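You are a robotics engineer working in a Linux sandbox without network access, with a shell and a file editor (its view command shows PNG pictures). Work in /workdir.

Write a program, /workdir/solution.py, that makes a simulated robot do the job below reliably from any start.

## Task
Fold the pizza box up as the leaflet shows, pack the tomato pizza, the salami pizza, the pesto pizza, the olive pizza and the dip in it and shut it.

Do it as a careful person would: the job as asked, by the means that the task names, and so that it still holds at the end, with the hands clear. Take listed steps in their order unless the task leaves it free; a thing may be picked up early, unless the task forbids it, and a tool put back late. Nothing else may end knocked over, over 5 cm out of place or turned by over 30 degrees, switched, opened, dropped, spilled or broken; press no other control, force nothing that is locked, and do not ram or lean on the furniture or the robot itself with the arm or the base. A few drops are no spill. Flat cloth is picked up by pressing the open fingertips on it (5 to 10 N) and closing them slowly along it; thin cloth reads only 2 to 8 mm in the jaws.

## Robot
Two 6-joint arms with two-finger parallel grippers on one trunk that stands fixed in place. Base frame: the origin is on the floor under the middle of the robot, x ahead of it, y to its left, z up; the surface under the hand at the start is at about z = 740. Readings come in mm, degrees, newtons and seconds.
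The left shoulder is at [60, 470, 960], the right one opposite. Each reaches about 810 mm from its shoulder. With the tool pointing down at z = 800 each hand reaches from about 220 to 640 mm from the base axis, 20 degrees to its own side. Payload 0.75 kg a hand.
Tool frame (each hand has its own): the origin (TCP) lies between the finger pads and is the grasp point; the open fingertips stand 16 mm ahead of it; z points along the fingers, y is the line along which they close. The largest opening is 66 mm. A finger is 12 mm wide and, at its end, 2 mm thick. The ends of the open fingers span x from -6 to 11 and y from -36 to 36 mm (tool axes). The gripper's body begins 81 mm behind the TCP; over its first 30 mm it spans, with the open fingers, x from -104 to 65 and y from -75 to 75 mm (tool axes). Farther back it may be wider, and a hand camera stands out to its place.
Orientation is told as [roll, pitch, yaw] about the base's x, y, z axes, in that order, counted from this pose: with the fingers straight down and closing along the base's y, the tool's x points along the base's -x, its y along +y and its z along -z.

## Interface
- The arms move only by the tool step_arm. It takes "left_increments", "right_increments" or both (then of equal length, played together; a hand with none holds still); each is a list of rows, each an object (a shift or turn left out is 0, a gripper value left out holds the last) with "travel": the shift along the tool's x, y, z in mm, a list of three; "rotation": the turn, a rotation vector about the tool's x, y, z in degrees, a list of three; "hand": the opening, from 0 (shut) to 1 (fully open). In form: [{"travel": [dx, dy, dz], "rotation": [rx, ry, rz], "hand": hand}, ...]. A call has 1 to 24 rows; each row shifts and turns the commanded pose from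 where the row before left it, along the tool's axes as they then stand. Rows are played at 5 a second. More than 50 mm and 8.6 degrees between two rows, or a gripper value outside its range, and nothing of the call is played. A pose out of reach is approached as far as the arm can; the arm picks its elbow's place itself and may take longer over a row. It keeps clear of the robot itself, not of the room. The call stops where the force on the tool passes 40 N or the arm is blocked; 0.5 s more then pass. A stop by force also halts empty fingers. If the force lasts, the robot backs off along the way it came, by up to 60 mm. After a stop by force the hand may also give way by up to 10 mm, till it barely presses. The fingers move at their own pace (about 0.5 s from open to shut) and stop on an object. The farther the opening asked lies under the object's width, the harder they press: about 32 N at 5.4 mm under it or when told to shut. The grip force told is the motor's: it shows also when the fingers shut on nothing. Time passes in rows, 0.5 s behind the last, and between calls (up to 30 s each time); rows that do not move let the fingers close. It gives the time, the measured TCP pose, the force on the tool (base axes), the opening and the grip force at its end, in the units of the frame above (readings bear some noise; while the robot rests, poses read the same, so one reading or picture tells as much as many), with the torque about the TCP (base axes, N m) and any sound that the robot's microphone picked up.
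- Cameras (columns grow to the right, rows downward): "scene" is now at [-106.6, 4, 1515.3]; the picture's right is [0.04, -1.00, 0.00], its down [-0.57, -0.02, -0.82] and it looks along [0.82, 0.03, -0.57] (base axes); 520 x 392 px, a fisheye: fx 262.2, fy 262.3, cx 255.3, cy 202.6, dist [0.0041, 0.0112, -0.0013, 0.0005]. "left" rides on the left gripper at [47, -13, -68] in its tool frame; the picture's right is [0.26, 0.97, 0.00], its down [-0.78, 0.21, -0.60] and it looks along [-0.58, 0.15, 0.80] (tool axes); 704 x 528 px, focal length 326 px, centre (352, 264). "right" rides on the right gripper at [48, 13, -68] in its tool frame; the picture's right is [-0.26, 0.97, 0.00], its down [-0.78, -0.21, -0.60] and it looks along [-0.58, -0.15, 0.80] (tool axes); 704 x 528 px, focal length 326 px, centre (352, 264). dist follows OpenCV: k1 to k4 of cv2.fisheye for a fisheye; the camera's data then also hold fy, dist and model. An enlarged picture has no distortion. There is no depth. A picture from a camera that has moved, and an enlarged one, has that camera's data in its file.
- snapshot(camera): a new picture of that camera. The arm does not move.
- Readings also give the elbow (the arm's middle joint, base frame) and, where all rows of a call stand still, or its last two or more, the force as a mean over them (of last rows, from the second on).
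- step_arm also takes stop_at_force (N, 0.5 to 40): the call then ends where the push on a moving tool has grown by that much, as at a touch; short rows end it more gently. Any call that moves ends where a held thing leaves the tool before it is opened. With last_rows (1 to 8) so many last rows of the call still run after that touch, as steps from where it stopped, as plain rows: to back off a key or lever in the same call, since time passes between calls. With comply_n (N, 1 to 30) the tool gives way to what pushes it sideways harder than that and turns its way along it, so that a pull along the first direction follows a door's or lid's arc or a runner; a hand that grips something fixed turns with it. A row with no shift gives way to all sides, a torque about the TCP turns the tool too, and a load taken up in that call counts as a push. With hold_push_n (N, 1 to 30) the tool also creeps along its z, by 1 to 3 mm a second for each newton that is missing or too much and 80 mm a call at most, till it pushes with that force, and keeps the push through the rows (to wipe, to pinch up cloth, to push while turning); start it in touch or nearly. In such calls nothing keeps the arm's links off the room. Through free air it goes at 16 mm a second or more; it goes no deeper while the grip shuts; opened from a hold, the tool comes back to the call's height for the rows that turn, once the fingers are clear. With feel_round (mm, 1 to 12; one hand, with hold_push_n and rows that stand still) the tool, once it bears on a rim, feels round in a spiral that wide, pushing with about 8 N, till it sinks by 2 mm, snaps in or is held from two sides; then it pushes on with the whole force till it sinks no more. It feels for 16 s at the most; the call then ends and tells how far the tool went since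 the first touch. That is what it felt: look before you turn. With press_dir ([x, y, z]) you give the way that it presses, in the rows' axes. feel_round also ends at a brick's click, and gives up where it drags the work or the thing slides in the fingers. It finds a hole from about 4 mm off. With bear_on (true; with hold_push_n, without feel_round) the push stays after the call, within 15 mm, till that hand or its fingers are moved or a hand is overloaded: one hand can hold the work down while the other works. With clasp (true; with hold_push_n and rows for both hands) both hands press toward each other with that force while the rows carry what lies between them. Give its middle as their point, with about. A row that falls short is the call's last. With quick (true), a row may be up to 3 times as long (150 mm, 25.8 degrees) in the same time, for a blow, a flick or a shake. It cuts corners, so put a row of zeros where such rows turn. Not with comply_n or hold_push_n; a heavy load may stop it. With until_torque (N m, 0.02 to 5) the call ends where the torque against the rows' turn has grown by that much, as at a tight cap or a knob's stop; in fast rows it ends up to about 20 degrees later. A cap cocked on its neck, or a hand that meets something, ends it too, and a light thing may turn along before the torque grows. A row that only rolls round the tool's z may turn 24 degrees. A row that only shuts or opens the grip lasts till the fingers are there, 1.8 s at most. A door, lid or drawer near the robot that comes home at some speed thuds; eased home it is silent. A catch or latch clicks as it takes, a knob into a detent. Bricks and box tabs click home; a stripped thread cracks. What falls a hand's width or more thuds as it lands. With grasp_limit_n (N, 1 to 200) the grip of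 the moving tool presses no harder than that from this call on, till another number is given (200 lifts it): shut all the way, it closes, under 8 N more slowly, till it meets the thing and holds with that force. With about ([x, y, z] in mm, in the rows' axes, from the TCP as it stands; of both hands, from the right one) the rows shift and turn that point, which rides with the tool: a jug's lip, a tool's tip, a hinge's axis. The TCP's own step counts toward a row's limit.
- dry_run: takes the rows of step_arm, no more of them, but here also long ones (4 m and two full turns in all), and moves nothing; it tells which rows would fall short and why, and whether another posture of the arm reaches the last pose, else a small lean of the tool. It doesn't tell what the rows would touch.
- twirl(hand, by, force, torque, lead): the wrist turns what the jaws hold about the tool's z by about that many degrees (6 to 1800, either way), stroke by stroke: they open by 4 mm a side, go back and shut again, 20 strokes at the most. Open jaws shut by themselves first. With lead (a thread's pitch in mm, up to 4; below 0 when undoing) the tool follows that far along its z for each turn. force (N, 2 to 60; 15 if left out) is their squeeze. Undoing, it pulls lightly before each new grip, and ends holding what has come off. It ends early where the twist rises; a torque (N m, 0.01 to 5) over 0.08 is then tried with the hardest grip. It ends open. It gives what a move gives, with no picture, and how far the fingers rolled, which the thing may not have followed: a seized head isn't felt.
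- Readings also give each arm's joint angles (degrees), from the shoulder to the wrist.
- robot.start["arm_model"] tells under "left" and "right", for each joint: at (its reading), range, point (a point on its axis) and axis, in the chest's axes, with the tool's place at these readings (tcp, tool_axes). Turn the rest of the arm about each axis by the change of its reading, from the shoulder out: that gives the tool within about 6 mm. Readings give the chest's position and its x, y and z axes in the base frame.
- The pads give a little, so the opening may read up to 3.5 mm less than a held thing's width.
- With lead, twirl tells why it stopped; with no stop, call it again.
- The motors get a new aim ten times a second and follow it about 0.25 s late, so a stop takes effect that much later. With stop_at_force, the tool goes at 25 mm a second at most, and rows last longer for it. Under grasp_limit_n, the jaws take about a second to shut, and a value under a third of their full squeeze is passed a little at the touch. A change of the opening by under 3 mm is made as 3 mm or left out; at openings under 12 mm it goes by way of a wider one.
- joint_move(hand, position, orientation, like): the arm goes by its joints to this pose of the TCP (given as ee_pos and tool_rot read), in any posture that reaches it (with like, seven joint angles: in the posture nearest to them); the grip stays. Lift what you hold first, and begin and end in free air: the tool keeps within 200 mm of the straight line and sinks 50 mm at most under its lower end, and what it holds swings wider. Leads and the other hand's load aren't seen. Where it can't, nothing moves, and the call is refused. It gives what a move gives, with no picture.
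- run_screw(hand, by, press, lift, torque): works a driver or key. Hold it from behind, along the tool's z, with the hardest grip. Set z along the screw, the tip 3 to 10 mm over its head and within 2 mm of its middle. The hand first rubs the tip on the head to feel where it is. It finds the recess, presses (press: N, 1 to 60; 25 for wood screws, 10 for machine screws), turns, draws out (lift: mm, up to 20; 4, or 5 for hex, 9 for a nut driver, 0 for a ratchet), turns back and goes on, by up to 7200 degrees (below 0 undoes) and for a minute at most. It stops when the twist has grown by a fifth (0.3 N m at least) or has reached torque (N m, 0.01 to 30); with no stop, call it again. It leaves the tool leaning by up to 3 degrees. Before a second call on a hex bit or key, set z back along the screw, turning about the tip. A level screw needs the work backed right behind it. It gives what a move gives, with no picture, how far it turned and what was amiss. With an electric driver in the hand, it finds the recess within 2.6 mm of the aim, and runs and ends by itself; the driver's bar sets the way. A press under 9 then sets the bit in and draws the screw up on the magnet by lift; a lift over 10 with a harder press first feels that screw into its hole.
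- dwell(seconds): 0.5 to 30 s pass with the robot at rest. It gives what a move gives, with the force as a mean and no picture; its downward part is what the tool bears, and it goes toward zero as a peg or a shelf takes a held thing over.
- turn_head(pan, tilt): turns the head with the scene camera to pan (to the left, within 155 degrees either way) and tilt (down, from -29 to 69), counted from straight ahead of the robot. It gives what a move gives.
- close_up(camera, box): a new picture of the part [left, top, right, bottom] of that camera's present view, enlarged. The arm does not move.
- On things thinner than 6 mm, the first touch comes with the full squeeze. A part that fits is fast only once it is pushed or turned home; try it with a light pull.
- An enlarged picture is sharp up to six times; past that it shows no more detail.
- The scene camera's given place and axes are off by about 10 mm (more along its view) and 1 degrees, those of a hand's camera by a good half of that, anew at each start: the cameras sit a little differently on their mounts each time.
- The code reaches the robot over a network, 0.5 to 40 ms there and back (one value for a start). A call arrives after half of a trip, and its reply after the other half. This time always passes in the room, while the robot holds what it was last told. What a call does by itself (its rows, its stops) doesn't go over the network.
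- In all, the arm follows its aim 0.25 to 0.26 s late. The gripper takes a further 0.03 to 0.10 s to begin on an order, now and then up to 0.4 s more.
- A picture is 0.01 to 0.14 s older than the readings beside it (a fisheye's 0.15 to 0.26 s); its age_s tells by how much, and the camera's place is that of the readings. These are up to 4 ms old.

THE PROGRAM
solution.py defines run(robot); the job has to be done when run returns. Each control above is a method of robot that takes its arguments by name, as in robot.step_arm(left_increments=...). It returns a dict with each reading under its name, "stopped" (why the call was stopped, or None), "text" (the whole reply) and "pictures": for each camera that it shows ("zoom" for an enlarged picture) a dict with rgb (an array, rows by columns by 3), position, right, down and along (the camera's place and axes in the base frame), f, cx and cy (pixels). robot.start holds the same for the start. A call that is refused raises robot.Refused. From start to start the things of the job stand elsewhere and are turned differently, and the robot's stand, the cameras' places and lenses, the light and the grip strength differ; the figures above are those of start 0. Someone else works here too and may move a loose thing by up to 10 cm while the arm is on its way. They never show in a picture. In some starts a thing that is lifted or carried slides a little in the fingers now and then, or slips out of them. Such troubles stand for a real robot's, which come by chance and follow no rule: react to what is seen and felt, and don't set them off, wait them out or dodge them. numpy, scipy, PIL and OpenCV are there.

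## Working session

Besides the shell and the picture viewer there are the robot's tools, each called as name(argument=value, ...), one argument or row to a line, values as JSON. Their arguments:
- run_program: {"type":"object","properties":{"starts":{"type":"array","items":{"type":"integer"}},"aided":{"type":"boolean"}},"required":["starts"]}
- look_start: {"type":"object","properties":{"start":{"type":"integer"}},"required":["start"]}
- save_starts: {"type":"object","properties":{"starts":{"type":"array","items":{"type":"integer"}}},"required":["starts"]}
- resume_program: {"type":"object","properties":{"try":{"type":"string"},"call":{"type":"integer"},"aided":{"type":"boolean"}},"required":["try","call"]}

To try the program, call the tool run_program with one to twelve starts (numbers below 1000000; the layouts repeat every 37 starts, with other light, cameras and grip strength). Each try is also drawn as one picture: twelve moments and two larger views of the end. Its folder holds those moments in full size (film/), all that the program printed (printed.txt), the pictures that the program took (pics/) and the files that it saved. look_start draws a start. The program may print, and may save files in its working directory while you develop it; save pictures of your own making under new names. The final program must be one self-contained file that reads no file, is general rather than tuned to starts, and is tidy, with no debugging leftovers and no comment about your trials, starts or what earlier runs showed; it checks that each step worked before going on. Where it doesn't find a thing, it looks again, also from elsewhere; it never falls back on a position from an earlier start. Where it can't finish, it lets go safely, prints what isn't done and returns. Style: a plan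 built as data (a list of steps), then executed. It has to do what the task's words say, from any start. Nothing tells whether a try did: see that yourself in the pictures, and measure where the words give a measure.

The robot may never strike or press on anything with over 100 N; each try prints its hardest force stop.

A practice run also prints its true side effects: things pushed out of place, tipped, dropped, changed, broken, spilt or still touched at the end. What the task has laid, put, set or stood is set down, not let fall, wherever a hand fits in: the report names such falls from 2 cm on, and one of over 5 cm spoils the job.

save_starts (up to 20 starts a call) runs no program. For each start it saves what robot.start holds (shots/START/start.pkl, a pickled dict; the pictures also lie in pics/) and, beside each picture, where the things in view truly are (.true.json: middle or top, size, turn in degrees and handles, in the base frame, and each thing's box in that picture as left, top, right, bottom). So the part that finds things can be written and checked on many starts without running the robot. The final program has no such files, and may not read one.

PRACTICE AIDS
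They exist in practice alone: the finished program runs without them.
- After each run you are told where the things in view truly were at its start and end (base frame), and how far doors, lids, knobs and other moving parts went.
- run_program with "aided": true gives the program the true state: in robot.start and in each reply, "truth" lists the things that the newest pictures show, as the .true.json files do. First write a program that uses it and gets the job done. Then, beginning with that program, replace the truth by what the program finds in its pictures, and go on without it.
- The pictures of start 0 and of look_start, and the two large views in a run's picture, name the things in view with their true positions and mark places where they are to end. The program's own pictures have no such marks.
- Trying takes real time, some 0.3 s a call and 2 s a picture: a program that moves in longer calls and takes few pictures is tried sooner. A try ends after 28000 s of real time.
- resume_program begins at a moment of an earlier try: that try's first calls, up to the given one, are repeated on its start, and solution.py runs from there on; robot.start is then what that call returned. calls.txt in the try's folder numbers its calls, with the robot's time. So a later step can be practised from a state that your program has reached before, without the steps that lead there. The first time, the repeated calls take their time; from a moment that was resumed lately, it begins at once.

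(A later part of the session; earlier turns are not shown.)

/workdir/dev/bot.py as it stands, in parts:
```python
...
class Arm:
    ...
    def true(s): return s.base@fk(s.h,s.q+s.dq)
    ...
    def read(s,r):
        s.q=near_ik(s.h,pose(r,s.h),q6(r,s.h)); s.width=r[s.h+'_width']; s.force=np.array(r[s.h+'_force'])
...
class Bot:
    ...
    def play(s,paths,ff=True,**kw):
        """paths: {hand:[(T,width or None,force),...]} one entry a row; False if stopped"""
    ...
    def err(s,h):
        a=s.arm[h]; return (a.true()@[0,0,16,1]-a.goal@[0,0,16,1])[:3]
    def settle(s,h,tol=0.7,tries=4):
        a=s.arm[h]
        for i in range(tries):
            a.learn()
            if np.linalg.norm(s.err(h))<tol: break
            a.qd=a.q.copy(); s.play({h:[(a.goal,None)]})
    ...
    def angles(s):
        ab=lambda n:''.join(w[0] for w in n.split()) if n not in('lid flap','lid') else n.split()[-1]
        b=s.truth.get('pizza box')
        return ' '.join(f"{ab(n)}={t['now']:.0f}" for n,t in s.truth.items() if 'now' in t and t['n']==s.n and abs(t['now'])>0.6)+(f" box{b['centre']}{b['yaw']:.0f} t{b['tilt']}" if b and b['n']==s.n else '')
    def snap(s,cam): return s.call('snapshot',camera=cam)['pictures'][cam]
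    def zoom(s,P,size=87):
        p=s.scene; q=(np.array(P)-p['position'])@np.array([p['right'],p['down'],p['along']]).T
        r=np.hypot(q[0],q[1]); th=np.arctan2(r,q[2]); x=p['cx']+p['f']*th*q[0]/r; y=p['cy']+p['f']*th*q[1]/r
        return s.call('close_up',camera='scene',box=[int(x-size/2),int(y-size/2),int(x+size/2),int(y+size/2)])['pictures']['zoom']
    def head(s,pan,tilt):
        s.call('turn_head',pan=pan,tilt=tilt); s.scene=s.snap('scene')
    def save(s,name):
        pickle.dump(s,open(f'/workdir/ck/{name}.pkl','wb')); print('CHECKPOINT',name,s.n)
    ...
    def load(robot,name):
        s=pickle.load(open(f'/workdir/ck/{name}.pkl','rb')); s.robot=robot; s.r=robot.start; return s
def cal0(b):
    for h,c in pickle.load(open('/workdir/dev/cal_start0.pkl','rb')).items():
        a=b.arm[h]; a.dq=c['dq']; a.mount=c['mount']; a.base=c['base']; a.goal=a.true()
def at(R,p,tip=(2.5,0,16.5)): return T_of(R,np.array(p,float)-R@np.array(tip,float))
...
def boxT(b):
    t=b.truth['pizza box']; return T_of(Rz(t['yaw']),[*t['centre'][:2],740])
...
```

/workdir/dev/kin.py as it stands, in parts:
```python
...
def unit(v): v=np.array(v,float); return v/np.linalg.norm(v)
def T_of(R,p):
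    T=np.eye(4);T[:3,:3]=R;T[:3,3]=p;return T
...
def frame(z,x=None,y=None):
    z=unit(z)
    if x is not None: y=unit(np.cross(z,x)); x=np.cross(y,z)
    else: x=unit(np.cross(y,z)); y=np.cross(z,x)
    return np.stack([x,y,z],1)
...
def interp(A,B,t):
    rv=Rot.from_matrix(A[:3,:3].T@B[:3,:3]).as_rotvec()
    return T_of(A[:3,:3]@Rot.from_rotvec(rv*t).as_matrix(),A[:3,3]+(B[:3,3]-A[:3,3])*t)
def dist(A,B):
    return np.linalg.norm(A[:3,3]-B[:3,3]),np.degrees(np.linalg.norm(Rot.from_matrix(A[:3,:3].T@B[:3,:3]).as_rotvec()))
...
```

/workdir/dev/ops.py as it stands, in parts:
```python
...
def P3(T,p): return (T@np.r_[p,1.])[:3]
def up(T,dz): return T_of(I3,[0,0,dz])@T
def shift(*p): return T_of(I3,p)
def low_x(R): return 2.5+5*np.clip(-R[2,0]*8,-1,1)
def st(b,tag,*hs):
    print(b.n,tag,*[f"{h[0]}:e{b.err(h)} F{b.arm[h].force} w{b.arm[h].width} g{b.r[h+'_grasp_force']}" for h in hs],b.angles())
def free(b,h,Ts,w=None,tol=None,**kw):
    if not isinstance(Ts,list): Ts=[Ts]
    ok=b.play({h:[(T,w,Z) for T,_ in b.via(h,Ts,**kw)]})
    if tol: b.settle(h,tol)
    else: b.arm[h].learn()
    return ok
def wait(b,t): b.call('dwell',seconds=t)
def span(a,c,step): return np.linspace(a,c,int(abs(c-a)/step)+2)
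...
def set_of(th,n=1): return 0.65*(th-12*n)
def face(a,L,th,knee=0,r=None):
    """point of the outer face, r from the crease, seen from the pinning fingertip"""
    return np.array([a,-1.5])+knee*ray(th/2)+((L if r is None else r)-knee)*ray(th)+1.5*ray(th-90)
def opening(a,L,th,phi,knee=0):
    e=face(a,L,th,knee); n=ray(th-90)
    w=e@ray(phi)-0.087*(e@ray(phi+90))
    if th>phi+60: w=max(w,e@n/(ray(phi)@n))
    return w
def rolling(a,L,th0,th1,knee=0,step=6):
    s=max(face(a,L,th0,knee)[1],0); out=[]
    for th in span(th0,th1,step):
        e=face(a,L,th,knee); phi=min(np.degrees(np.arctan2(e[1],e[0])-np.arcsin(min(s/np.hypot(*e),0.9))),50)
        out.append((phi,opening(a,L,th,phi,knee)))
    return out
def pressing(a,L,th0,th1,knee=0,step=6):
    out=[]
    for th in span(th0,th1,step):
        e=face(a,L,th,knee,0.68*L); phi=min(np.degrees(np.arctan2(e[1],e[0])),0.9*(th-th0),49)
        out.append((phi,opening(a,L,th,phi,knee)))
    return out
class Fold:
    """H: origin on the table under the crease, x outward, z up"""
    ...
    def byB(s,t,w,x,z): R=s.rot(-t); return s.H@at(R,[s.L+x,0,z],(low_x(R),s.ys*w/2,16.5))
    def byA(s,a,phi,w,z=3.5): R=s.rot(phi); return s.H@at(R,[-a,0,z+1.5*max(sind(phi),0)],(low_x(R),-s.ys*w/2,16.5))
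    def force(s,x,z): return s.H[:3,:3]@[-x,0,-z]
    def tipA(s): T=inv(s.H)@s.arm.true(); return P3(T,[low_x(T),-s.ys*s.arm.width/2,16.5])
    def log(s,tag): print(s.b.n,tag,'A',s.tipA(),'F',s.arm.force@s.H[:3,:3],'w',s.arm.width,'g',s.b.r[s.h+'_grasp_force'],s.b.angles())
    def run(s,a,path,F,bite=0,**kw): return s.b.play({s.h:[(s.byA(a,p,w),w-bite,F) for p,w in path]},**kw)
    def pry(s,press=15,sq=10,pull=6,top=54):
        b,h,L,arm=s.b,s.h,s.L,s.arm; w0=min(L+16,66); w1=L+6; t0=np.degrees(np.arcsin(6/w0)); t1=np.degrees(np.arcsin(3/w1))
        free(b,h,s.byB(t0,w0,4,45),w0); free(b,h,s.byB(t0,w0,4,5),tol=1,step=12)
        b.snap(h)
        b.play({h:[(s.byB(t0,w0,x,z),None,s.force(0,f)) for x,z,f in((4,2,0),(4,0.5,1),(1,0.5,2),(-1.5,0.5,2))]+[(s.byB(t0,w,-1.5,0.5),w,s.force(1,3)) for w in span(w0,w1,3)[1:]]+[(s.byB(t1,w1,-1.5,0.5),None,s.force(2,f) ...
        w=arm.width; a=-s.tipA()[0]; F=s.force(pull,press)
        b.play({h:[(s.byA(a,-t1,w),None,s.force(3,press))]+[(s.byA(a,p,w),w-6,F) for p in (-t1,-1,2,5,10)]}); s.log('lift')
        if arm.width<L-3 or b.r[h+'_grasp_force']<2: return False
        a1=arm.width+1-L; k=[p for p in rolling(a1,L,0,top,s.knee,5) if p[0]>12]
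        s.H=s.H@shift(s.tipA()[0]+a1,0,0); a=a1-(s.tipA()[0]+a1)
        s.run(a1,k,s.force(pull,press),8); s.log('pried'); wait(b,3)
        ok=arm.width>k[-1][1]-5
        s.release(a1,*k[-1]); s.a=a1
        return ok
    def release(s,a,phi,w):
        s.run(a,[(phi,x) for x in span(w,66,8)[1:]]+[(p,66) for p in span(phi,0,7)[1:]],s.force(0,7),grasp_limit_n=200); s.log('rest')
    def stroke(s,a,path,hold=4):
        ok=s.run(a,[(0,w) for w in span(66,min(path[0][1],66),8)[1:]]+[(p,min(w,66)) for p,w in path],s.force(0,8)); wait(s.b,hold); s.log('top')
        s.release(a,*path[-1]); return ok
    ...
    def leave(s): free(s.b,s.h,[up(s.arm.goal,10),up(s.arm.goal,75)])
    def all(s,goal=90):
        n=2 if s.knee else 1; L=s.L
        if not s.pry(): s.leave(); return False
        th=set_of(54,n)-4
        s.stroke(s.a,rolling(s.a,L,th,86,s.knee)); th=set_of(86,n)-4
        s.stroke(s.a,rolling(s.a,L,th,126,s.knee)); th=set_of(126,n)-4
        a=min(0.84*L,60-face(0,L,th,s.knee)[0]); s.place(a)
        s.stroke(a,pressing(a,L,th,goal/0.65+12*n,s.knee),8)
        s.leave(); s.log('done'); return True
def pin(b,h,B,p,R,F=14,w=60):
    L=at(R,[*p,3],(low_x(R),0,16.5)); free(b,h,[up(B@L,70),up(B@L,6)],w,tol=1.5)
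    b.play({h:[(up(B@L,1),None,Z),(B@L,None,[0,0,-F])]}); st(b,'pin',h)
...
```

run_program(
  starts=[0],
  aided=true,
)

```text
start 0: the program ran to its end; ended at 22 s after 15 calls; force stops 0; side effects: none; picture: runs/033_start0/film.png
truly, at the start (base frame, mm): pizza box middle [361.0, -110.0, 741.0], turned -4.0 degrees; tomato pizza middle [613.0, 162.0, 759.0], turned -91.0 degrees; pizza box inside top [361.0, -108.0, 743.0], turned -4.0 degrees; salami pizza middle [606.0, 64.0, 759.0], turned -96.0 degrees; pesto pizza middle [599.0, -34.0, 759.0], turned -92.0 degrees; olive pizza middle [592.0, -131.0, 759.0], turned -97.0 degrees; dip middle [586.0, -222.0, 763.0], turned -94.0 degrees; pizza box lid middle [378.0, 118.0, 741.0], turned to 0.0 degrees (shut 90.0, open 0.0); pizza box left lid wing middle [277.0, 129.0, 741.0], turned to 0.0 degrees (shut 90.0, open 0.0); pizza box front wall middle [352.0, -226.0, 741.0], turned to -0.0 degrees (shut 90.0, open 0.0); pizza box left side middle [250.0, -101.0, 741.0], turned to 0.0 degrees (shut 90.0, open 0.0); pizza box back wall middle [370.0, 7.0, 741.0], turned to -0.0 degrees (shut 90.0, open 0.0); pizza box left front ear middle [241.0, -218.0, 741.0], turned to -0.0 degrees (shut 90.0, open 0.0); pizza box wall top middle [350.0, -254.0, 741.0], turned to -0.0 degrees (shut 90.0, open 0.0); pizza box left back ear middle [259.0, 15.0, 741.0], turned to 0.0 degrees (shut 90.0, open 0.0); pizza box lid flap middle [387.0, 225.0, 741.0], turned to 0.0 degrees (shut 90.0, open 0.0)
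truly, at the end (base frame, mm): pizza box middle [352.0, -108.0, 742.0], turned -5.0 degrees; tomato pizza middle [613.0, 162.0, 759.0], turned -91.0 degrees; pizza box inside top [352.0, -106.0, 743.0], turned -5.0 degrees; salami pizza middle [606.0, 64.0, 759.0], turned -96.0 degrees; pesto pizza middle [599.0, -34.0, 759.0], turned -92.0 degrees; olive pizza middle [592.0, -131.0, 759.0], turned -97.0 degrees; dip middle [586.0, -222.0, 763.0], turned -94.0 degrees; pizza box right side middle [463.0, -118.0, 742.0], turned to 0.1 degrees (shut 90.0, open 0.0); pizza box right front ear middle [452.0, -235.0, 742.0], turned to 0.0 degrees (shut 90.0, open 0.0); pizza box front wall middle [341.0, -224.0, 742.0], turned to 0.0 degrees (shut 90.0, open 0.0); pizza box wall top middle [338.0, -252.0, 742.0], turned to -0.0 degrees (shut 90.0, open 0.0); pizza box right back ear middle [473.0, -3.0, 742.0], turned to 0.0 degrees (shut 90.0, open 0.0); pizza box inner wall middle [336.0, -280.0, 742.0], turned to -0.0 degrees (shut 90.0, open 0.0); serving board middle [607.0, -28.0, 745.0], turned -94.0 degrees; pizza box back wall middle [363.0, 8.0, 741.0], turned to -0.0 degrees (shut 90.0, open 0.0); pizza box left side middle [241.0, -98.0, 742.0], turned to 0.0 degrees (shut 90.0, open 0.0)
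truly, parts that move: pizza box lid turns from 90 (shut) to 0 (open) degrees: 0 at the start, 0 to 0 on the way, 0 at the end; pizza box left lid wing turns from 90 (shut) to 0 (open) degrees: 0 at the start, 0 to 0 on the way, 0 at the end; pizza box front wall turns from 90 (shut) to 0 (open) degrees: -0 at the start, -0 to -0 on the way, 0 at the end; pizza box left side turns from 90 (shut) to 0 (open) degrees: 0 at the start, 0 to 0 on the way, 0 at the end; pizza box back wall turns from 90 (shut) to 0 (open) degrees: -0 at the start, -0 to -0 on the way, -0 at the end; pizza box left front ear turns from 90 (shut) to 0 (open) degrees: -0 at the start, -0 to -0 on the way, 0 at the end; pizza box wall top turns from 90 (shut) to 0 (open) degrees: -0 at the start, -0 to -0 on the way, -0 at the end; pizza box left back ear turns from 90 (shut) to 0 (open) degrees: 0 at the start, 0 to 0 on the way, 0 at the end
8 bite A [-8.2 -0.4  3.3] F [ 2.1 -0.8 20.9] w 57.3 g 0.0  box[360.0, -109.0, 742.0]-5 t0
9 lift A [-13.   -1.5   3.8] F [ 9.1  3.1 14. ] w 54.6 g 12.1 rs=13 box[354.0, -109.0, 741.0]-5 t0
10 pried A [-8.8 -2.6  4.2] F [ 1.9 -0.7 21.1] w 44.2 g 0.1  box[351.0, -109.0, 742.0]-5 t0
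12 rest A [-7.2  0.3  3.4] F [-4.8 -3.6 12.9] w 66.0 g 0.1  box[352.0, -108.0, 742.0]-5 t0
14 end  box[352.0, -108.0, 742.0]-5 t0
CHECKPOINT a 14
```

```bash
cd /workdir; cat > lay.py <<'EOF'
import json,numpy as np
np.set_printoptions(precision=0,suppress=True,linewidth=200)
for s in range(20):
    T={}
    for c in ('scene','left','right'):
        for t in json.load(open(f'shots/{s}/pics/000_{c}.true.json'))['things']: T[t['name']]=t
    b=T['pizza box']; f=np.array([T[n]['centre'][:2] for n in ('tomato pizza','salami pizza','pesto pizza','olive pizza','dip') if n in T])
    p=np.polyfit(f[:,1],f[:,0],1)
    print(s,'box',np.array(b['centre'][:2]),b['yaw'],'edge@-200,0,200',np.polyval(p,[-200,0,200])-45,'food',f.ravel(),[int(T[n]['yaw']) for n in T if n.endswith('pizza')])
EOF
python3 lay.py
```

```text
0 box [ 361. -110.] -4.0 edge@-200,0,200 [542. 556. 571.] food [ 613.  162.  606.   64.  599.  -34.  592. -131.  586. -222.] [-91, -96, -92, -97]
1 box [ 339. -141.] 2.0 edge@-200,0,200 [553. 547. 542.] food [ 591.   44.  594.  -53.  596. -151.  599. -249.  601. -340.] [-86, -91, -87, -92]
2 box [271.   4.] 1.0 edge@-200,0,200 [482. 482. 483.] food [ 528.  186.  528.   88.  527.  -10.  527. -108.  527. -199.] [-87, -92, -88, -93]
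3 box [300.  58.] -5.0 edge@-200,0,200 [476. 493. 511.] food [ 552.  160.  544.   63.  535.  -35.  527. -132.  519. -223.] [-92, -97, -93, -98]
4 box [ 317. -108.] 17.0 edge@-200,0,200 [478. 483. 487.] food [ 533.  209.  530.  111.  528.   13.  526.  -85.  524. -176.] [-88, -93, -89, -94]
5 box [ 291. -103.] -3.0 edge@-200,0,200 [509. 514. 519.] food [ 563.  164.  560.   66.  558.  -32.  556. -130.  553. -221.] [-88, -93, -89, -94]
6 box [316. -44.] 19.0 edge@-200,0,200 [485. 503. 521.] food [ 569.  228.  560.  130.  551.   32.  542.  -65.  534. -156.] [-92, -97, -93, -98]
7 box [ 297. -101.] 14.0 edge@-200,0,200 [504. 493. 483.] food [ 524.  266.  530.  168.  535.   70.  540.  -27.  544. -118.] [-84, -89, -85, -90]
8 box [348. -74.] -21.0 edge@-200,0,200 [516. 543. 569.] food [ 605.  129.  592.   32.  579.  -65.  566. -162.  554. -252.] [-95, -100, -96, -101]
9 box [ 320. -123.] 12.0 edge@-200,0,200 [523. 522. 521.] food [ 567.   25.  567.  -73.  568. -171.  568. -269.  569. -360.] [-87, -92, -88, -93]
10 box [301. -15.] 29.0 edge@-200,0,200 [517. 500. 483.] food [ 522.  266.  531.  169.  539.   71.  547.  -27.  555. -117.] [-82, -87, -83, -88]
11 box [289.  62.] -27.0 edge@-200,0,200 [515. 507. 499.] food [ 563. -284.  559. -186.  555.  -88.  552.   10.  548.  101.] [95, 90, 94, 89]
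12 box [314. -48.] 16.0 edge@-200,0,200 [512. 529. 545.] food [ 555. -228.  563. -131.  571.  -33.  579.   65.  586.  155.] [88, 83, 87, 82]
13 box [ 386. -163.] -9.0 edge@-200,0,200 [542. 542. 543.] food [ 588.  207.  587.  109.  587.   11.  587.  -87.  587. -178.] [-87, -92, -88, -93]
14 box [337.  64.] 6.0 edge@-200,0,200 [547. 560. 573.] food [ 620.  228.  614.  131.  607.   33.  601.  -65.  595. -156.] [-91, -96, -92, -97]
15 box [290.   2.] 19.0 edge@-200,0,200 [519. 494. 470.] food [ 511.  230.  523.  132.  535.   35.  547.  -62.  558. -152.] [-80, -85, -81, -86]
16 box [290. -12.] 28.0 edge@-200,0,200 [475. 486. 497.] food [ 542.  204.  537.  106.  532.    8.  526.  -90.  521. -181.] [-90, -95, -91, -96]
17 box [311. -78.] -11.0 edge@-200,0,200 [499. 496. 494.] food [ 540.   71.  542.  -27.  543. -125.  544. -223.  545. -314.] [-86, -91, -87, -92]
18 box [ 325. -169.] 18.0 edge@-200,0,200 [491. 476. 462.] food [ 518.   46.  525.  -52.  532. -150.  539. -247.  546. -338.] [-83, -88, -84, -89]
19 box [ 331. -119.] 13.0 edge@-200,0,200 [508. 498. 488.] food [ 536.  141.  541.   43.  546.  -55.  550. -153.  555. -244.] [-84, -89, -85, -90]
```

```bash
cd /workdir; python3 - <<'EOF'
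s=open('dev/ops.py').read()
i=s.index("        w=arm.width; a=-s.tipA()[0]; F=s.force(pull,press)"); j=s.index("    def release(s,a")
s=s[:i]+'''        w=arm.width; a=-s.tipA()[0]; F=s.force(pull,press); rec=[]
        b.play({h:[(s.byA(a,-t1,w),None,s.force(3,press))]})
        for ps in ((-t1,-1,2),(5,8),(11,14),(17,20),(23,26),(29,)):
            b.play({h:[(s.byA(a,p,arm.width),L-4,F) for p in ps]},grasp_limit_n=sq); g=b.r[h+'_grasp_force']
            f=arm.force@s.H[:3,:3]; rec.append(f"w{arm.width} g{g} F{f[0]:.0f},{f[2]:.0f} {b.truth[s.key]['now']:.0f}")
            if arm.width<L-3 or g<2: break
        print(b.n,'pry',' | '.join(rec))
        ok=not(arm.width<L-3 or g<2)
        s.a=arm.width+2-L; s.H=s.H@shift(s.tipA()[0]+s.a,0,0)
        if ok: wait(b,5)
        s.release(s.a,ps[-1],arm.width)
        return ok
'''+s[j:]
s=s.replace("""        th=set_of(54,n)-4
        s.stroke(s.a,rolling(s.a,L,th,86,s.knee)); th=set_of(86,n)-4""","""        s.stroke(s.a,rolling(s.a,L,12,66,s.knee)); th=set_of(66,n)-4
        s.stroke(s.a,rolling(s.a,L,th,95,s.knee)); th=set_of(95,n)-4""").replace("press=15,sq=10","press=15,sq=11")
open('dev/ops.py','w').write(s)
EOF
cat > solution.py <<'EOF'
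import sys
sys.path.insert(0,'/workdir/dev')
from ops import *
def run(robot):
    b=Bot(robot); cal0(b); b.verbose=False
    b.head(0,55)
    park={'left':T_of(R0,[300,330,1000]),'right':T_of(R0,[300,-330,1000])}
    free(b,'left',park['left']); b.snap('right')
    for h,p,yaw,L,ys,knee,key in (('right',(86.5,-50),0,50,-1,0,'right side'),('right',(0,-141.8),-90,54.6,-1,6.6,'inner wall'),('left',(0,314.8),90,41.5,1,0,'lid flap'),('left',(82.1,245),0,41.7,1,0,'right lid wing')):
        b.snap('scene'); B=boxT(b)
        f=Fold(b,h,B@T_of(Rz(yaw),[*p,0]),L,ys,knee,key=key)
        if f.pry(): f.stroke(f.a,rolling(f.a,L,10,66,knee))
        f.leave()
        if key=='inner wall': free(b,'right',park['right'])
    b.save('a')
EOF
```

```text
(no output)
```

run_program(
  starts=[0],
  aided=true,
)

```text
start 0: the program ran to its end; ended at 157 s after 88 calls; force stops 0; side effects: none; picture: runs/034_start0/film.png
truly, at the start (base frame, mm): pizza box middle [361.0, -110.0, 741.0], turned -4.0 degrees; tomato pizza middle [613.0, 162.0, 759.0], turned -91.0 degrees; pizza box inside top [361.0, -108.0, 743.0], turned -4.0 degrees; salami pizza middle [606.0, 64.0, 759.0], turned -96.0 degrees; pesto pizza middle [599.0, -34.0, 759.0], turned -92.0 degrees; olive pizza middle [592.0, -131.0, 759.0], turned -97.0 degrees; dip middle [586.0, -222.0, 763.0], turned -94.0 degrees; pizza box lid middle [378.0, 118.0, 741.0], turned to 0.0 degrees (shut 90.0, open 0.0); pizza box left lid wing middle [277.0, 129.0, 741.0], turned to 0.0 degrees (shut 90.0, open 0.0); pizza box front wall middle [352.0, -226.0, 741.0], turned to -0.0 degrees (shut 90.0, open 0.0); pizza box left side middle [250.0, -101.0, 741.0], turned to 0.0 degrees (shut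 90.0, open 0.0); pizza box back wall middle [370.0, 7.0, 741.0], turned to -0.0 degrees (shut 90.0, open 0.0); pizza box left front ear middle [241.0, -218.0, 741.0], turned to -0.0 degrees (shut 90.0, open 0.0); pizza box wall top middle [350.0, -254.0, 741.0], turned to -0.0 degrees (shut 90.0, open 0.0); pizza box left back ear middle [259.0, 15.0, 741.0], turned to 0.0 degrees (shut 90.0, open 0.0); pizza box lid flap middle [387.0, 225.0, 741.0], turned to 0.0 degrees (shut 90.0, open 0.0)
truly, at the end (base frame, mm): pizza box middle [334.0, -111.0, 742.0], turned -4.0 degrees; pizza box inside top [334.0, -109.0, 743.0], turned -4.0 degrees; salami pizza middle [606.0, 64.0, 759.0], turned -96.0 degrees; pesto pizza middle [599.0, -34.0, 759.0], turned -92.0 degrees; olive pizza middle [592.0, -131.0, 759.0], turned -97.0 degrees; dip middle [586.0, -222.0, 763.0], turned -94.0 degrees; pizza box right lid wing middle [453.0, 112.0, 746.0], turned to 13.8 degrees (shut 90.0, open 0.0); pizza box lid middle [352.0, 117.0, 741.0], turned to 0.0 degrees (shut 90.0, open 0.0); pizza box right back ear middle [454.0, -3.0, 747.0], turned to 0.0 degrees (shut 90.0, open 0.0); pizza box lid flap middle [360.0, 223.0, 748.0], turned to 17.3 degrees (shut 90.0, open 0.0); pizza box back wall middle [343.0, 6.0, 742.0], turned to -0.0 degrees (shut 90.0, open 0.0); serving board middle [607.0, -28.0, 745.0], turned -94.0 degrees; pizza box left lid wing middle [251.0, 128.0, 742.0], turned to 0.1 degrees (shut 90.0, open 0.0); battery barrel middle [348.0, -447.0, 783.0], turned -90.0 degrees; pizza box right side middle [445.0, -119.0, 747.0], turned to 12.5 degrees (shut 90.0, open 0.0); pizza box inner wall middle [321.0, -282.0, 748.0], turned to 9.7 degrees (shut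 90.0, open 0.0)
truly, parts that move: pizza box lid turns from 90 (shut) to 0 (open) degrees: 0 at the start, 0 to 0 on the way, 0 at the end; pizza box left lid wing turns from 90 (shut) to 0 (open) degrees: 0 at the start, 0 to 0.1 on the way, 0.1 at the end; pizza box front wall turns from 90 (shut) to 0 (open) degrees: -0 at the start, -0.1 to 0.2 on the way, -0 at the end; pizza box left side turns from 90 (shut) to 0 (open) degrees: 0 at the start, 0 to 0 on the way, 0 at the end; pizza box back wall turns from 90 (shut) to 0 (open) degrees: -0 at the start, -0.1 to -0 on the way, -0 at the end; pizza box left front ear turns from 90 (shut) to 0 (open) degrees: -0 at the start, -0 to -0 on the way, 0 at the end; pizza box wall top turns from 90 (shut) to 0 (open) degrees: -0 at the start, -0 to 15.2 on the way, 4.3 at the end; pizza box left back ear turns from 90 (shut) to 0 (open) degrees: 0 at the start, 0 to 0 on the way, 0 at the end
9 bite A [-8.4 -0.4  3.3] F [ 2.7  0.1 21.4] w 57.3 g 0.0  box[360.0, -109.0, 742.0]-5 t0
16 pry w54.6 g9.0 F7,16 4 | w54.3 g9.4 F9,15 11 | w54.0 g8.7 F7,16 18 | w53.6 g8.7 F6,16 25 | w53.0 g9.0 F7,15 32 | w51.1 g7.2 F7,14 34
18 rest A [-6.4 -0.6  3.4] F [-5.4 -3.7 14.5] w 65.9 g 1.0 rs=12 box[345.0, -108.0, 742.0]-5 t0
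20 top A [-3.7 -0.9  4.5] F [ 2.7  1.5 13. ] w 47.2 g 0.0 rs=12 box[348.0, -109.0, 742.0]-5 t0
21 rest A [-3.9  0.2  3.4] F [-0.9 -2.6 11.8] w 65.7 g 0.2 rs=12 box[347.0, -109.0, 742.0]-5 t0
30 bite A [-6.2 -1.6  3.6] F [ 0.1  1.4 13.6] w 60.5 g 0.2 rs=12 box[347.0, -108.0, 742.0]-5 t0
37 pry w58.2 g9.3 F10,20 3 | w57.9 g8.5 F10,20 6 | w57.5 g9.7 F10,20 10 | w56.9 g9.2 F10,20 13 | w56.6 g9.1 F9,19 18 | w56.2 g9.0 F10,20 22
39 rest A [-4.5 -0.5  3.6] F [-3.8  3.1  3.7] w 66.0 g 0.2 wt=2 iw=8 rs=12 box[347.0, -104.0, 742.0]-5 t0
41 top A [-2.2  1.5  4.5] F [ 6.9 -5.5 14.4] w 54.9 g 0.0 wt=4 iw=10 rs=12 box[349.0, -105.0, 742.0]-4 t0
42 rest A [-3.2  0.9  3.7] F [-2.3  3.3  4. ] w 66.0 g 0.0 wt=4 iw=10 rs=12 box[348.0, -104.0, 742.0]-4 t0
53 bite A [-8.5  1.8  3.6] F [-0.7 -3.5 10.3] w 49.0 g 0.0 iw=10 box[348.0, -107.0, 742.0]-4 t0
60 pry w47.1 g9.3 F8,18 6 | w46.7 g8.9 F9,21 14 | w46.4 g9.5 F10,21 20 | w45.9 g9.2 F10,19 27 | w45.4 g9.1 F10,20 34 | w45.1 g9.5 F10,19 37
62 rest A [-6.3  1.3  3.6] F [-2.9 -2.8  4.1] w 66.0 g 0.2 flap=17 iw=10 box[349.0, -109.0, 742.0]-4 t0
64 top A [-3.1 -1.   5.3] F [ 5.7  4.6 10. ] w 40.2 g 0.2 flap=17 iw=10 box[350.0, -111.0, 742.0]-4 t0
65 rest A [-5.3  0.3  3.6] F [-1.9 -4.1  4.3] w 66.0 g 0.2 flap=17 iw=10 box[348.0, -113.0, 742.0]-5 t0
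75 bite A [-9.3  1.1  4.1] F [ 3.3 -1.1 20.5] w 49.1 g 0.1 flap=17 rs=12 box[348.0, -113.0, 742.0]-4 t0
82 pry w47.1 g8.4 F10,15 5 | w46.7 g9.5 F10,15 12 | w46.3 g9.4 F7,15 19 | w45.9 g9.2 F9,15 26 | w43.8 g9.5 F7,14 32 | w40.0 g6.8 F6,11 33
84 rest A [-3.6  1.2  3.7] F [-5.8  4.  12.9] w 66.0 g 0.7 flap=17 rs=12 rlw=14 box[334.0, -113.0, 742.0]-4 t0
86 top A [-1.4  1.4  4.6] F [-0.7  1.  16. ] w 39.6 g 0.0 flap=17 rs=12 rlw=14 box[335.0, -112.0, 742.0]-4 t0
87 rest A [-2.2  1.4  3.8] F [-4.   5.5 14.6] w 66.0 g 0.0 flap=17 rs=12 rlw=14 box[334.0, -111.0, 742.0]-4 t0
CHECKPOINT a 88
```

```bash
cd /workdir; python3 - <<'EOF'
s=open('dev/ops.py').read()
i=s.index("        w=arm.width; a=-s.tipA()[0]; F=s.force(pull,press)"); j=s.index("    def release(s,a")
s=s[:i]+'''        w=arm.width; a=-s.tipA()[0]; s.press=15
        b.play({h:[(s.byA(a,-t1,w),None,s.force(3,s.press))]})
        return s.roll(a,[-t1,-1,2,*range(5,top,3)],2,L-6)
    def roll(s,a,phis,per,least,sq=11,pull=6):
        b,h,arm=s.b,s.h,s.arm; rec=[]
        for i in range(0,len(phis),per):
            ps=phis[i:i+per]
            b.play({h:[(s.byA(a,p,arm.width),arm.width-7,s.force(pull,s.press)) for p in ps]},grasp_limit_n=sq); g=b.r[h+'_grasp_force']
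            f=arm.force@s.H[:3,:3]; s.press=float(np.clip(s.press+0.6*(20-f[2]),8,24)); rec.append(f"w{arm.width} g{g:.0f} F{f[0]:.0f},{f[2]:.0f} {b.truth[s.key]['now']:.0f}")
            if arm.width<least or g<2: break
        print(b.n,'roll',' | '.join(rec))
        ok=not(arm.width<least or g<2); s.H=s.H@shift(s.tipA()[0]+3,0,0) if ok else s.H; s.a=3 if ok else a
        if ok: wait(b,4)
        s.release(s.a,ps[-1],arm.width)
        return ok
    def again(s,th):
        w=opening(s.a,s.L,th,0,s.knee); s.press=15
        s.run(s.a,[(0,x) for x in span(66,w+3,6)[1:]],s.force(0,10))
        s.b.play({s.h:[(s.byA(s.a,0,w),w-6,s.force(3,s.press))]*3},grasp_limit_n=11)
        return s.roll(s.a,list(range(4,50,4)),3,0.6*s.L)
'''+s[j:]
s=s.replace("def pry(s,press=15,sq=11,pull=6,top=54)","def pry(s,sq=11,top=48)")
i=s.index("        s.stroke(s.a,rolling(s.a,L,12,66"); j=s.index("        a=min(0.84*L")
s=s[:i]+'''        now=lambda:s.b.truth[s.key]['now']+(s.b.truth['wall top']['now'] if s.knee else 0)
        for i in range(3):
            if now()<38: s.again(now())
        th=now()-3; s.stroke(s.a,rolling(s.a,L,th,th+78,s.knee)); th=now()-3
'''+s[j:]
s+='''
def lean(h,deg,yaw=0): return Rx(deg*SIDE[h])@Rz(yaw)@R0
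def both(b,goals,w=None,F=Z,step=25,**kw):
    """both hands through their lists of poses, in step with each other"""
    paths={h:[] for h in goals}; last={h:b.arm[h].goal for h in goals}
    for i in range(len(next(iter(goals.values())))):
        n=max(int(max(dist(last[h],goals[h][i])[0]/step,dist(last[h],goals[h][i])[1]/7))+1 for h in goals)
        for h in goals: paths[h]+=[(interp(last[h],goals[h][i],(k+1)/n),w,F) for k in range(n)]; last[h]=goals[h][i]
    return b.play(paths,**kw)
def drag(b,B,G,spots={'right':(0,-60),'left':(0,190)},P=7):
    R={h:lean(h,15) for h in spots}; tipat=lambda h,T,z:at(R[h],P3(T,[*spots[h],z]),(low_x(R[h]),0,16.5))
    both(b,{h:[tipat(h,B,70),tipat(h,B,8)] for h in spots},0)
    for h in spots: b.settle(h,1.5)
    b.play({h:[(tipat(h,B,4),None,Z),(tipat(h,B,3),None,[0,0,-P])] for h in spots})
    n=int(max(dist(tipat(h,B,3),tipat(h,G,3))[0] for h in spots)/12)+2
    F={h:0.5*P*unit(tipat(h,G,3)[:3,3]-tipat(h,B,3)[:3,3])+[0,0,-P] for h in spots}
    b.play({h:[(tipat(h,interp(B,G,(i+1)/n),3),None,F[h]) for i in range(n)] for h in spots}); st(b,'drag',*spots)
    for i in range(2):
        for h in spots: F[h]=F[h]-0.7*b.err(h)*[1,1,0]
        b.play({h:[(tipat(h,G,3),None,F[h])]*2 for h in spots}); st(b,'drag',*spots)
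    both(b,{h:[up(b.arm[h].true(),6),up(b.arm[h].true(),70)] for h in spots})
PARK={'left':T_of(R0,[300,330,950]),'right':T_of(R0,[300,-330,950])}
def park(b,*hs): both(b,{h:[PARK[h]] for h in hs})
def look(b,cam='scene'):
    b.snap(cam); return boxT(b)
def crease(B,yaw,*p): return B@T_of(Rz(yaw),[*p,0])
'''
open('dev/ops.py','w').write(s)
EOF
cat > solution.py <<'EOF'
import sys
sys.path.insert(0,'/workdir/dev')
from ops import *
def run(robot):
    b=Bot(robot); cal0(b); b.verbose=False
    b.head(0,55)
    drag(b,look(b),T_of(Rz(0),[385,-50,740]))
    park(b,'left'); b.save('drag')
    Fold(b,'right',crease(look(b),0,86.5,-30),50,-1,key='right side').all()
    b.save('far')
    Fold(b,'right',crease(look(b),180,-86.5,-20),50,1,key='left side').all()
    b.save('near')
    b.zoom(P3(look(b),[0,0,30]),130)
EOF
```

```text
(no output)
```

run_program(
  starts=[0],
  aided=true,
)

```text
start 0: the program ran to its end; ended at 100 s after 61 calls; force stops 0; side effects: none; picture: runs/035_start0/film.png
truly, at the start (base frame, mm): pizza box middle [361.0, -110.0, 741.0], turned -4.0 degrees; tomato pizza middle [613.0, 162.0, 759.0], turned -91.0 degrees; pizza box inside top [361.0, -108.0, 743.0], turned -4.0 degrees; salami pizza middle [606.0, 64.0, 759.0], turned -96.0 degrees; pesto pizza middle [599.0, -34.0, 759.0], turned -92.0 degrees; olive pizza middle [592.0, -131.0, 759.0], turned -97.0 degrees; dip middle [586.0, -222.0, 763.0], turned -94.0 degrees; pizza box lid middle [378.0, 118.0, 741.0], turned to 0.0 degrees (shut 90.0, open 0.0); pizza box left lid wing middle [277.0, 129.0, 741.0], turned to 0.0 degrees (shut 90.0, open 0.0); pizza box front wall middle [352.0, -226.0, 741.0], turned to -0.0 degrees (shut 90.0, open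 0.0); pizza box left side middle [250.0, -101.0, 741.0], turned to 0.0 degrees (shut 90.0, open 0.0); pizza box back wall middle [370.0, 7.0, 741.0], turned to -0.0 degrees (shut 90.0, open 0.0); pizza box left front ear middle [241.0, -218.0, 741.0], turned to -0.0 degrees (shut 90.0, open 0.0); pizza box wall top middle [350.0, -254.0, 741.0], turned to -0.0 degrees (shut 90.0, open 0.0); pizza box left back ear middle [259.0, 15.0, 741.0], turned to 0.0 degrees (shut 90.0, open 0.0); pizza box lid flap middle [387.0, 225.0, 741.0], turned to 0.0 degrees (shut 90.0, open 0.0)
truly, at the end (base frame, mm): pizza box middle [352.0, -53.0, 742.0], turned -2.0 degrees; tomato pizza middle [613.0, 162.0, 759.0], turned -91.0 degrees; pizza box inside top [353.0, -52.0, 743.0], turned -2.0 degrees; salami pizza middle [606.0, 64.0, 759.0], turned -96.0 degrees; pesto pizza middle [599.0, -34.0, 759.0], turned -92.0 degrees; olive pizza middle [592.0, -131.0, 759.0], turned -97.0 degrees; dip middle [586.0, -222.0, 763.0], turned -94.0 degrees; pizza box left side middle [241.0, -49.0, 742.0], turned to 0.0 degrees (shut 90.0, open 0.0); pizza box left front ear middle [237.0, -166.0, 742.0], turned to 0.1 degrees (shut 90.0, open 0.0); pizza box left back ear middle [245.0, 67.0, 742.0], turned to 0.2 degrees (shut 90.0, open 0.0); pizza box front wall middle [348.0, -170.0, 742.0], turned to 0.0 degrees (shut 90.0, open 0.0); pizza box wall top middle [347.0, -198.0, 742.0], turned to -0.0 degrees (shut 90.0, open 0.0); pizza box back wall middle [357.0, 63.0, 741.0], turned to -0.0 degrees (shut 90.0, open 0.0); pizza box inner wall middle [346.0, -226.0, 742.0], turned to -0.0 degrees (shut 90.0, open 0.0); pizza box right side middle [443.0, -57.0, 766.0], turned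 to 81.2 degrees (shut 90.0, open 0.0); pizza box lid flap middle [365.0, 282.0, 742.0], turned to 0.0 degrees (shut 90.0, open 0.0)
truly, parts that move: pizza box lid turns from 90 (shut) to 0 (open) degrees: 0 at the start, 0 to 0 on the way, 0 at the end; pizza box left lid wing turns from 90 (shut) to 0 (open) degrees: 0 at the start, 0 to 0.1 on the way, 0.1 at the end; pizza box front wall turns from 90 (shut) to 0 (open) degrees: -0 at the start, -0 to 0.1 on the way, 0 at the end; pizza box left side turns from 90 (shut) to 0 (open) degrees: 0 at the start, 0 to 0 on the way, 0 at the end; pizza box back wall turns from 90 (shut) to 0 (open) degrees: -0 at the start, -0 to -0 on the way, -0 at the end; pizza box left front ear turns from 90 (shut) to 0 (open) degrees: -0 at the start, -0 to 0.1 on the way, 0.1 at the end; pizza box wall top turns from 90 (shut) to 0 (open) degrees: -0 at the start, -0 to -0 on the way, -0 at the end; pizza box left back ear turns from 90 (shut) to 0 (open) degrees: 0 at the start, 0 to 0.2 on the way, 0.2 at the end
[-2.1  1.1  1. ] F[ 2.6 -4.7  6.7] w0.0 g23.2  box[383.0, -54.0, 741.0]-1 t0
7 drag r:e[1.  0.6 0.6] F[-0.7 -5.1 14.2] w0.0 g25.1 l:e[-1.4  1.6  0.8] F[-2.3 -0.5  4.8] w0.0 g23.0  box[384.0, -53.0, 741.0]-1 t0
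8 drag r:e[0.9 0.6 0.7] F[ 0.6 -4.7 13. ] w0.0 g25.5 l:e[3.1 2.2 2.4] F[-2.1  1.5  0.1] w0.0 g22.8  box[384.0, -53.0, 741.0]-1 t0
CHECKPOINT drag 10
17 bite A [-9.8 -0.9  3.6] F [-1.3 -2.3 17.8] w 56.8 g 0.1  box[379.0, -52.0, 742.0]-2 t0
27 roll w51.7 g9 F11,14 2 | w50.7 g9 F12,17 8 | w49.9 g9 F10,19 14 | w49.7 g9 F10,20 20 | w49.4 g10 F11,20 26 | w49.1 g10 F8,22 32 | w48.0 g9 F8,17 38 | w47.5 g9 F6,24 44 | w47.1 g9 F1,29 49
29 rest A [-5.1 -3.1  3.7] F [-5.8 -5.5 13.7] w 66.0 g 0.2 rs=24 box[364.0, -52.0, 742.0]-3 t0
35 roll w42.9 g9 F9,14 36 | w42.6 g9 F9,17 48 | w42.5 g9 F7,21 60 | w42.0 g9 F1,31 72
37 rest A [-6.  -1.2  3.3] F [-5.5 -5.3 12.1] w 65.9 g 0.6 rs=39 box[356.0, -52.0, 742.0]-3 t0
39 top A [-5.1 -1.3  4.1] F [ 2.4  4.1 13.9] w 20.2 g 0.0 rs=118 box[365.0, -52.0, 741.0]-1 t0
40 rest A [-6.1 -1.3  3.4] F [-5.9 -4.6 13. ] w 66.0 g 0.1 rs=66 box[363.0, -53.0, 741.0]-1 t0
48 top A [-32.5  -3.8   4.5] F [ 5.   1.9 13.6] w 17.2 g 1.1 rfe=-6 rs=138 rbe=-6 box[356.0, -54.0, 741.0]-2 t0
49 rest A [-35.7  -1.9   3.5] F [-3.3 -5.2 10.4] w 66.0 g 0.0 rs=81 box[353.0, -53.0, 741.0]-2 t0
50 done A [-34.    0.6  78.7] F [ 0.3 -0.7 -2.8] w 66.0 g 0.0 rs=81 box[352.0, -53.0, 742.0]-2 t0
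CHECKPOINT far 50
  # 53 ["right hand out of reach, approached as far as the arm can: row 2 (row 2: the arm would meet the robot's body; short by 10.0 mm and 0.0 degrees)"]
STOPPED 53 
  # 55 ["right hand out of reach, approached as far as the arm can: row 1 (row 1: the arm would meet the robot's body; short by 39.0 mm and 0.0 degrees)"]
STOPPED 55 
55 bite A [-12.6   1.2  43.3] F [-0.8 -0.7  1.7] w 66.0 g 0.0 rs=81 box[352.0, -53.0, 742.0]-2 t0
  # 56 ["right hand out of reach, approached as far as the arm can: row 1 (row 1: the arm would meet the robot's body; short by 31.0 mm and 2.0 degrees)"]
STOPPED 56 
  # 57 ["right hand out of reach, approached as far as the arm can: row 1 (row 1: the arm would meet the robot's body; short by 29.0 mm and 2.0 degrees)"]
STOPPED 57 
57 roll w60.8 g0 F0,2 0
  # 58 ["right hand out of reach, approached as far as the arm can: row 1 (row 1: the arm would meet the robot's body; short by 18.0 mm and 2.0 degrees)"]
STOPPED 58 
58 rest A [-7.2  7.7  8.7] F [1.8 3.4 2.4] w 65.9 g 0.1 rs=81 box[352.0, -53.0, 742.0]-2 t0
CHECKPOINT near 59
```

```bash
cd /workdir; python3 - <<'EOF'
s=open('dev/ops.py').read()
i=s.index("    def pry(s,sq"); j=s.index("def pin(b,h")
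s=s[:i]+'''    def pry(s,a=7,top=48):
        b,h,L,arm=s.b,s.h,s.L,s.arm; w1=min(L+a,62); w0=min(w1+7,66); t0=np.degrees(np.arcsin(5/w0)); t1=np.degrees(np.arcsin(3/w1))
        free(b,h,s.byB(t0,w0,3,45),w0); free(b,h,s.byB(t0,w0,3,5),tol=1,step=12)
        b.play({h:[(s.byB(t0,w0,x,z),None,s.force(0,f)) for x,z,f in((3,2,0),(3,0.5,1),(1,0.5,2),(-1.5,0.5,2))]+[(s.byB(t0,w,-1.5,0.5),w,s.force(1,3)) for w in span(w0,w1,3)[1:]]+[(s.byB(t1,w1,-1.5,0.5),None,s.force(1,f)) for f in (4,8)]},grasp_limit_n=11); s.log('bite')
        a=-s.tipA()[0]; s.bear(a,-t1,arm.width)
        return s.roll(a,[-t1,-1,2,*range(5,top,3)],2,L-6)
    def bear(s,a,phi,w):
        s.press=12
        for i in range(2):
            s.b.play({s.h:[(s.byA(a,phi,w),None,s.force(1,s.press))]}); s.press=float(np.clip(s.press+0.6*(21-s.arm.force[2]),6,26))
    def roll(s,a,phis,per,least,sq=11,pull=2):
        b,h,arm=s.b,s.h,s.arm; rec=[]
        for i in range(0,len(phis),per):
            ps=phis[i:i+per]
            b.play({h:[(s.byA(a,p,arm.width),arm.width-7,s.force(pull,s.press)) for p in ps]},grasp_limit_n=sq); g=b.r[h+'_grasp_force']
            f=arm.force@s.H[:3,:3]; s.press=float(np.clip(s.press+0.6*(21-f[2]),6,26)); rec.append(f"w{arm.width:.0f} g{g:.0f} F{f[0]:.0f},{f[2]:.0f} {b.truth[s.key]['now']:.0f}")
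            if arm.width<least or g<2: break
        print(b.n,'roll','|'.join(rec[::2]+rec[-1:]))
        ok=not(arm.width<least or g<2)
        if ok: wait(b,4)
        s.release(a,ps[-1],arm.width)
        return ok
    def again(s,th,a=7):
        phi=max(0.6*th-8,0); w=opening(a,s.L,th,phi,s.knee); s.place(a,phi,min(w+8,66)); s.bear(a,phi,s.arm.width)
        s.b.play({s.h:[(s.byA(a,phi,x),x,s.force(1,s.press)) for x in span(s.arm.width,w+1,4)[1:]]},grasp_limit_n=11)
        return s.roll(a,list(span(phi,48,4)),3,0.6*s.L)
    def release(s,a,phi,w):
        s.run(a,[(phi,x) for x in span(w,66,8)[1:]]+[(p,66) for p in span(phi,20,7)[1:]],s.force(0,4),grasp_limit_n=200)
        T=s.arm.true(); free(s.b,s.h,[up(T,6),T@shift(0,0,-70)])
    def stroke(s,a,path,hold=4):
        w=min(path[0][1]+8,66); s.place(a,path[0][0],w)
        ok=s.run(a,[(path[0][0],x) for x in span(w,min(path[0][1],66),8)[1:]]+[(p,min(w,66)) for p,w in path],s.force(0,10)); wait(s.b,hold); s.log('top')
        s.release(a,*path[-1]); return ok
    def place(s,a,phi,w):
        free(s.b,s.h,[s.byA(a,phi,w,70),s.byA(a,phi,w,8)],w,tol=1)
        s.b.play({s.h:[(s.byA(a,phi,w,4),None,Z),(s.byA(a,phi,w),None,s.force(0,8))]})
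def fold(b,h,where,L,ys,key,knee=0,goal=88,tries=7):
    n=2 if knee else 1; extra=0
    for i in range(tries):
        f=Fold(b,h,crease(look(b,h),*where),L,ys,knee,key=key)
        th=b.truth[key]['now']+(b.truth['wall top']['now'] if knee else 0); print(b.n,'ANGLE',key,th,b.angles())
        if th>goal-3: return True
        if th<8: f.pry()
        elif th<37: f.again(th)
        elif th<min(60,goal-25): f.stroke(3,rolling(3,L,th-3,th+76,knee))
        else:
            a=min(0.84*L,60-face(0,L,th,knee)[0]); f.stroke(a,pressing(a,L,th-3,goal/0.65+12*n+extra,knee),8); extra+=5
'''+s[j:]
open('dev/ops.py','w').write(s)
EOF
cat > solution.py <<'EOF'
import sys
sys.path.insert(0,'/workdir/dev')
from ops import *
def run(robot):
    b=Bot.load(robot,'drag')
    free(b,'right',T_of(Rz(90)@R0,[440,-80,860]))
    fold(b,'right',(0,86.5,-30),50,-1,'right side')
    b.save('far')
    fold(b,'right',(180,-86.5,-20),50,1,'left side')
    b.save('near')
    b.zoom(P3(look(b),[0,0,30]),130)
EOF
python3 -c "
import sys;sys.path.insert(0,'dev')
from ops import *
print(frame([0,0,-1],y=[-1,0,0]),Rz(90)@R0)"
```

```text
[[-0. -1.  0.]
 [-1.  0.  0.]
 [-0.  0. -1.]] [[-0. -1.  0.]
 [-1.  0.  0.]
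 [ 0.  0. -1.]]
```

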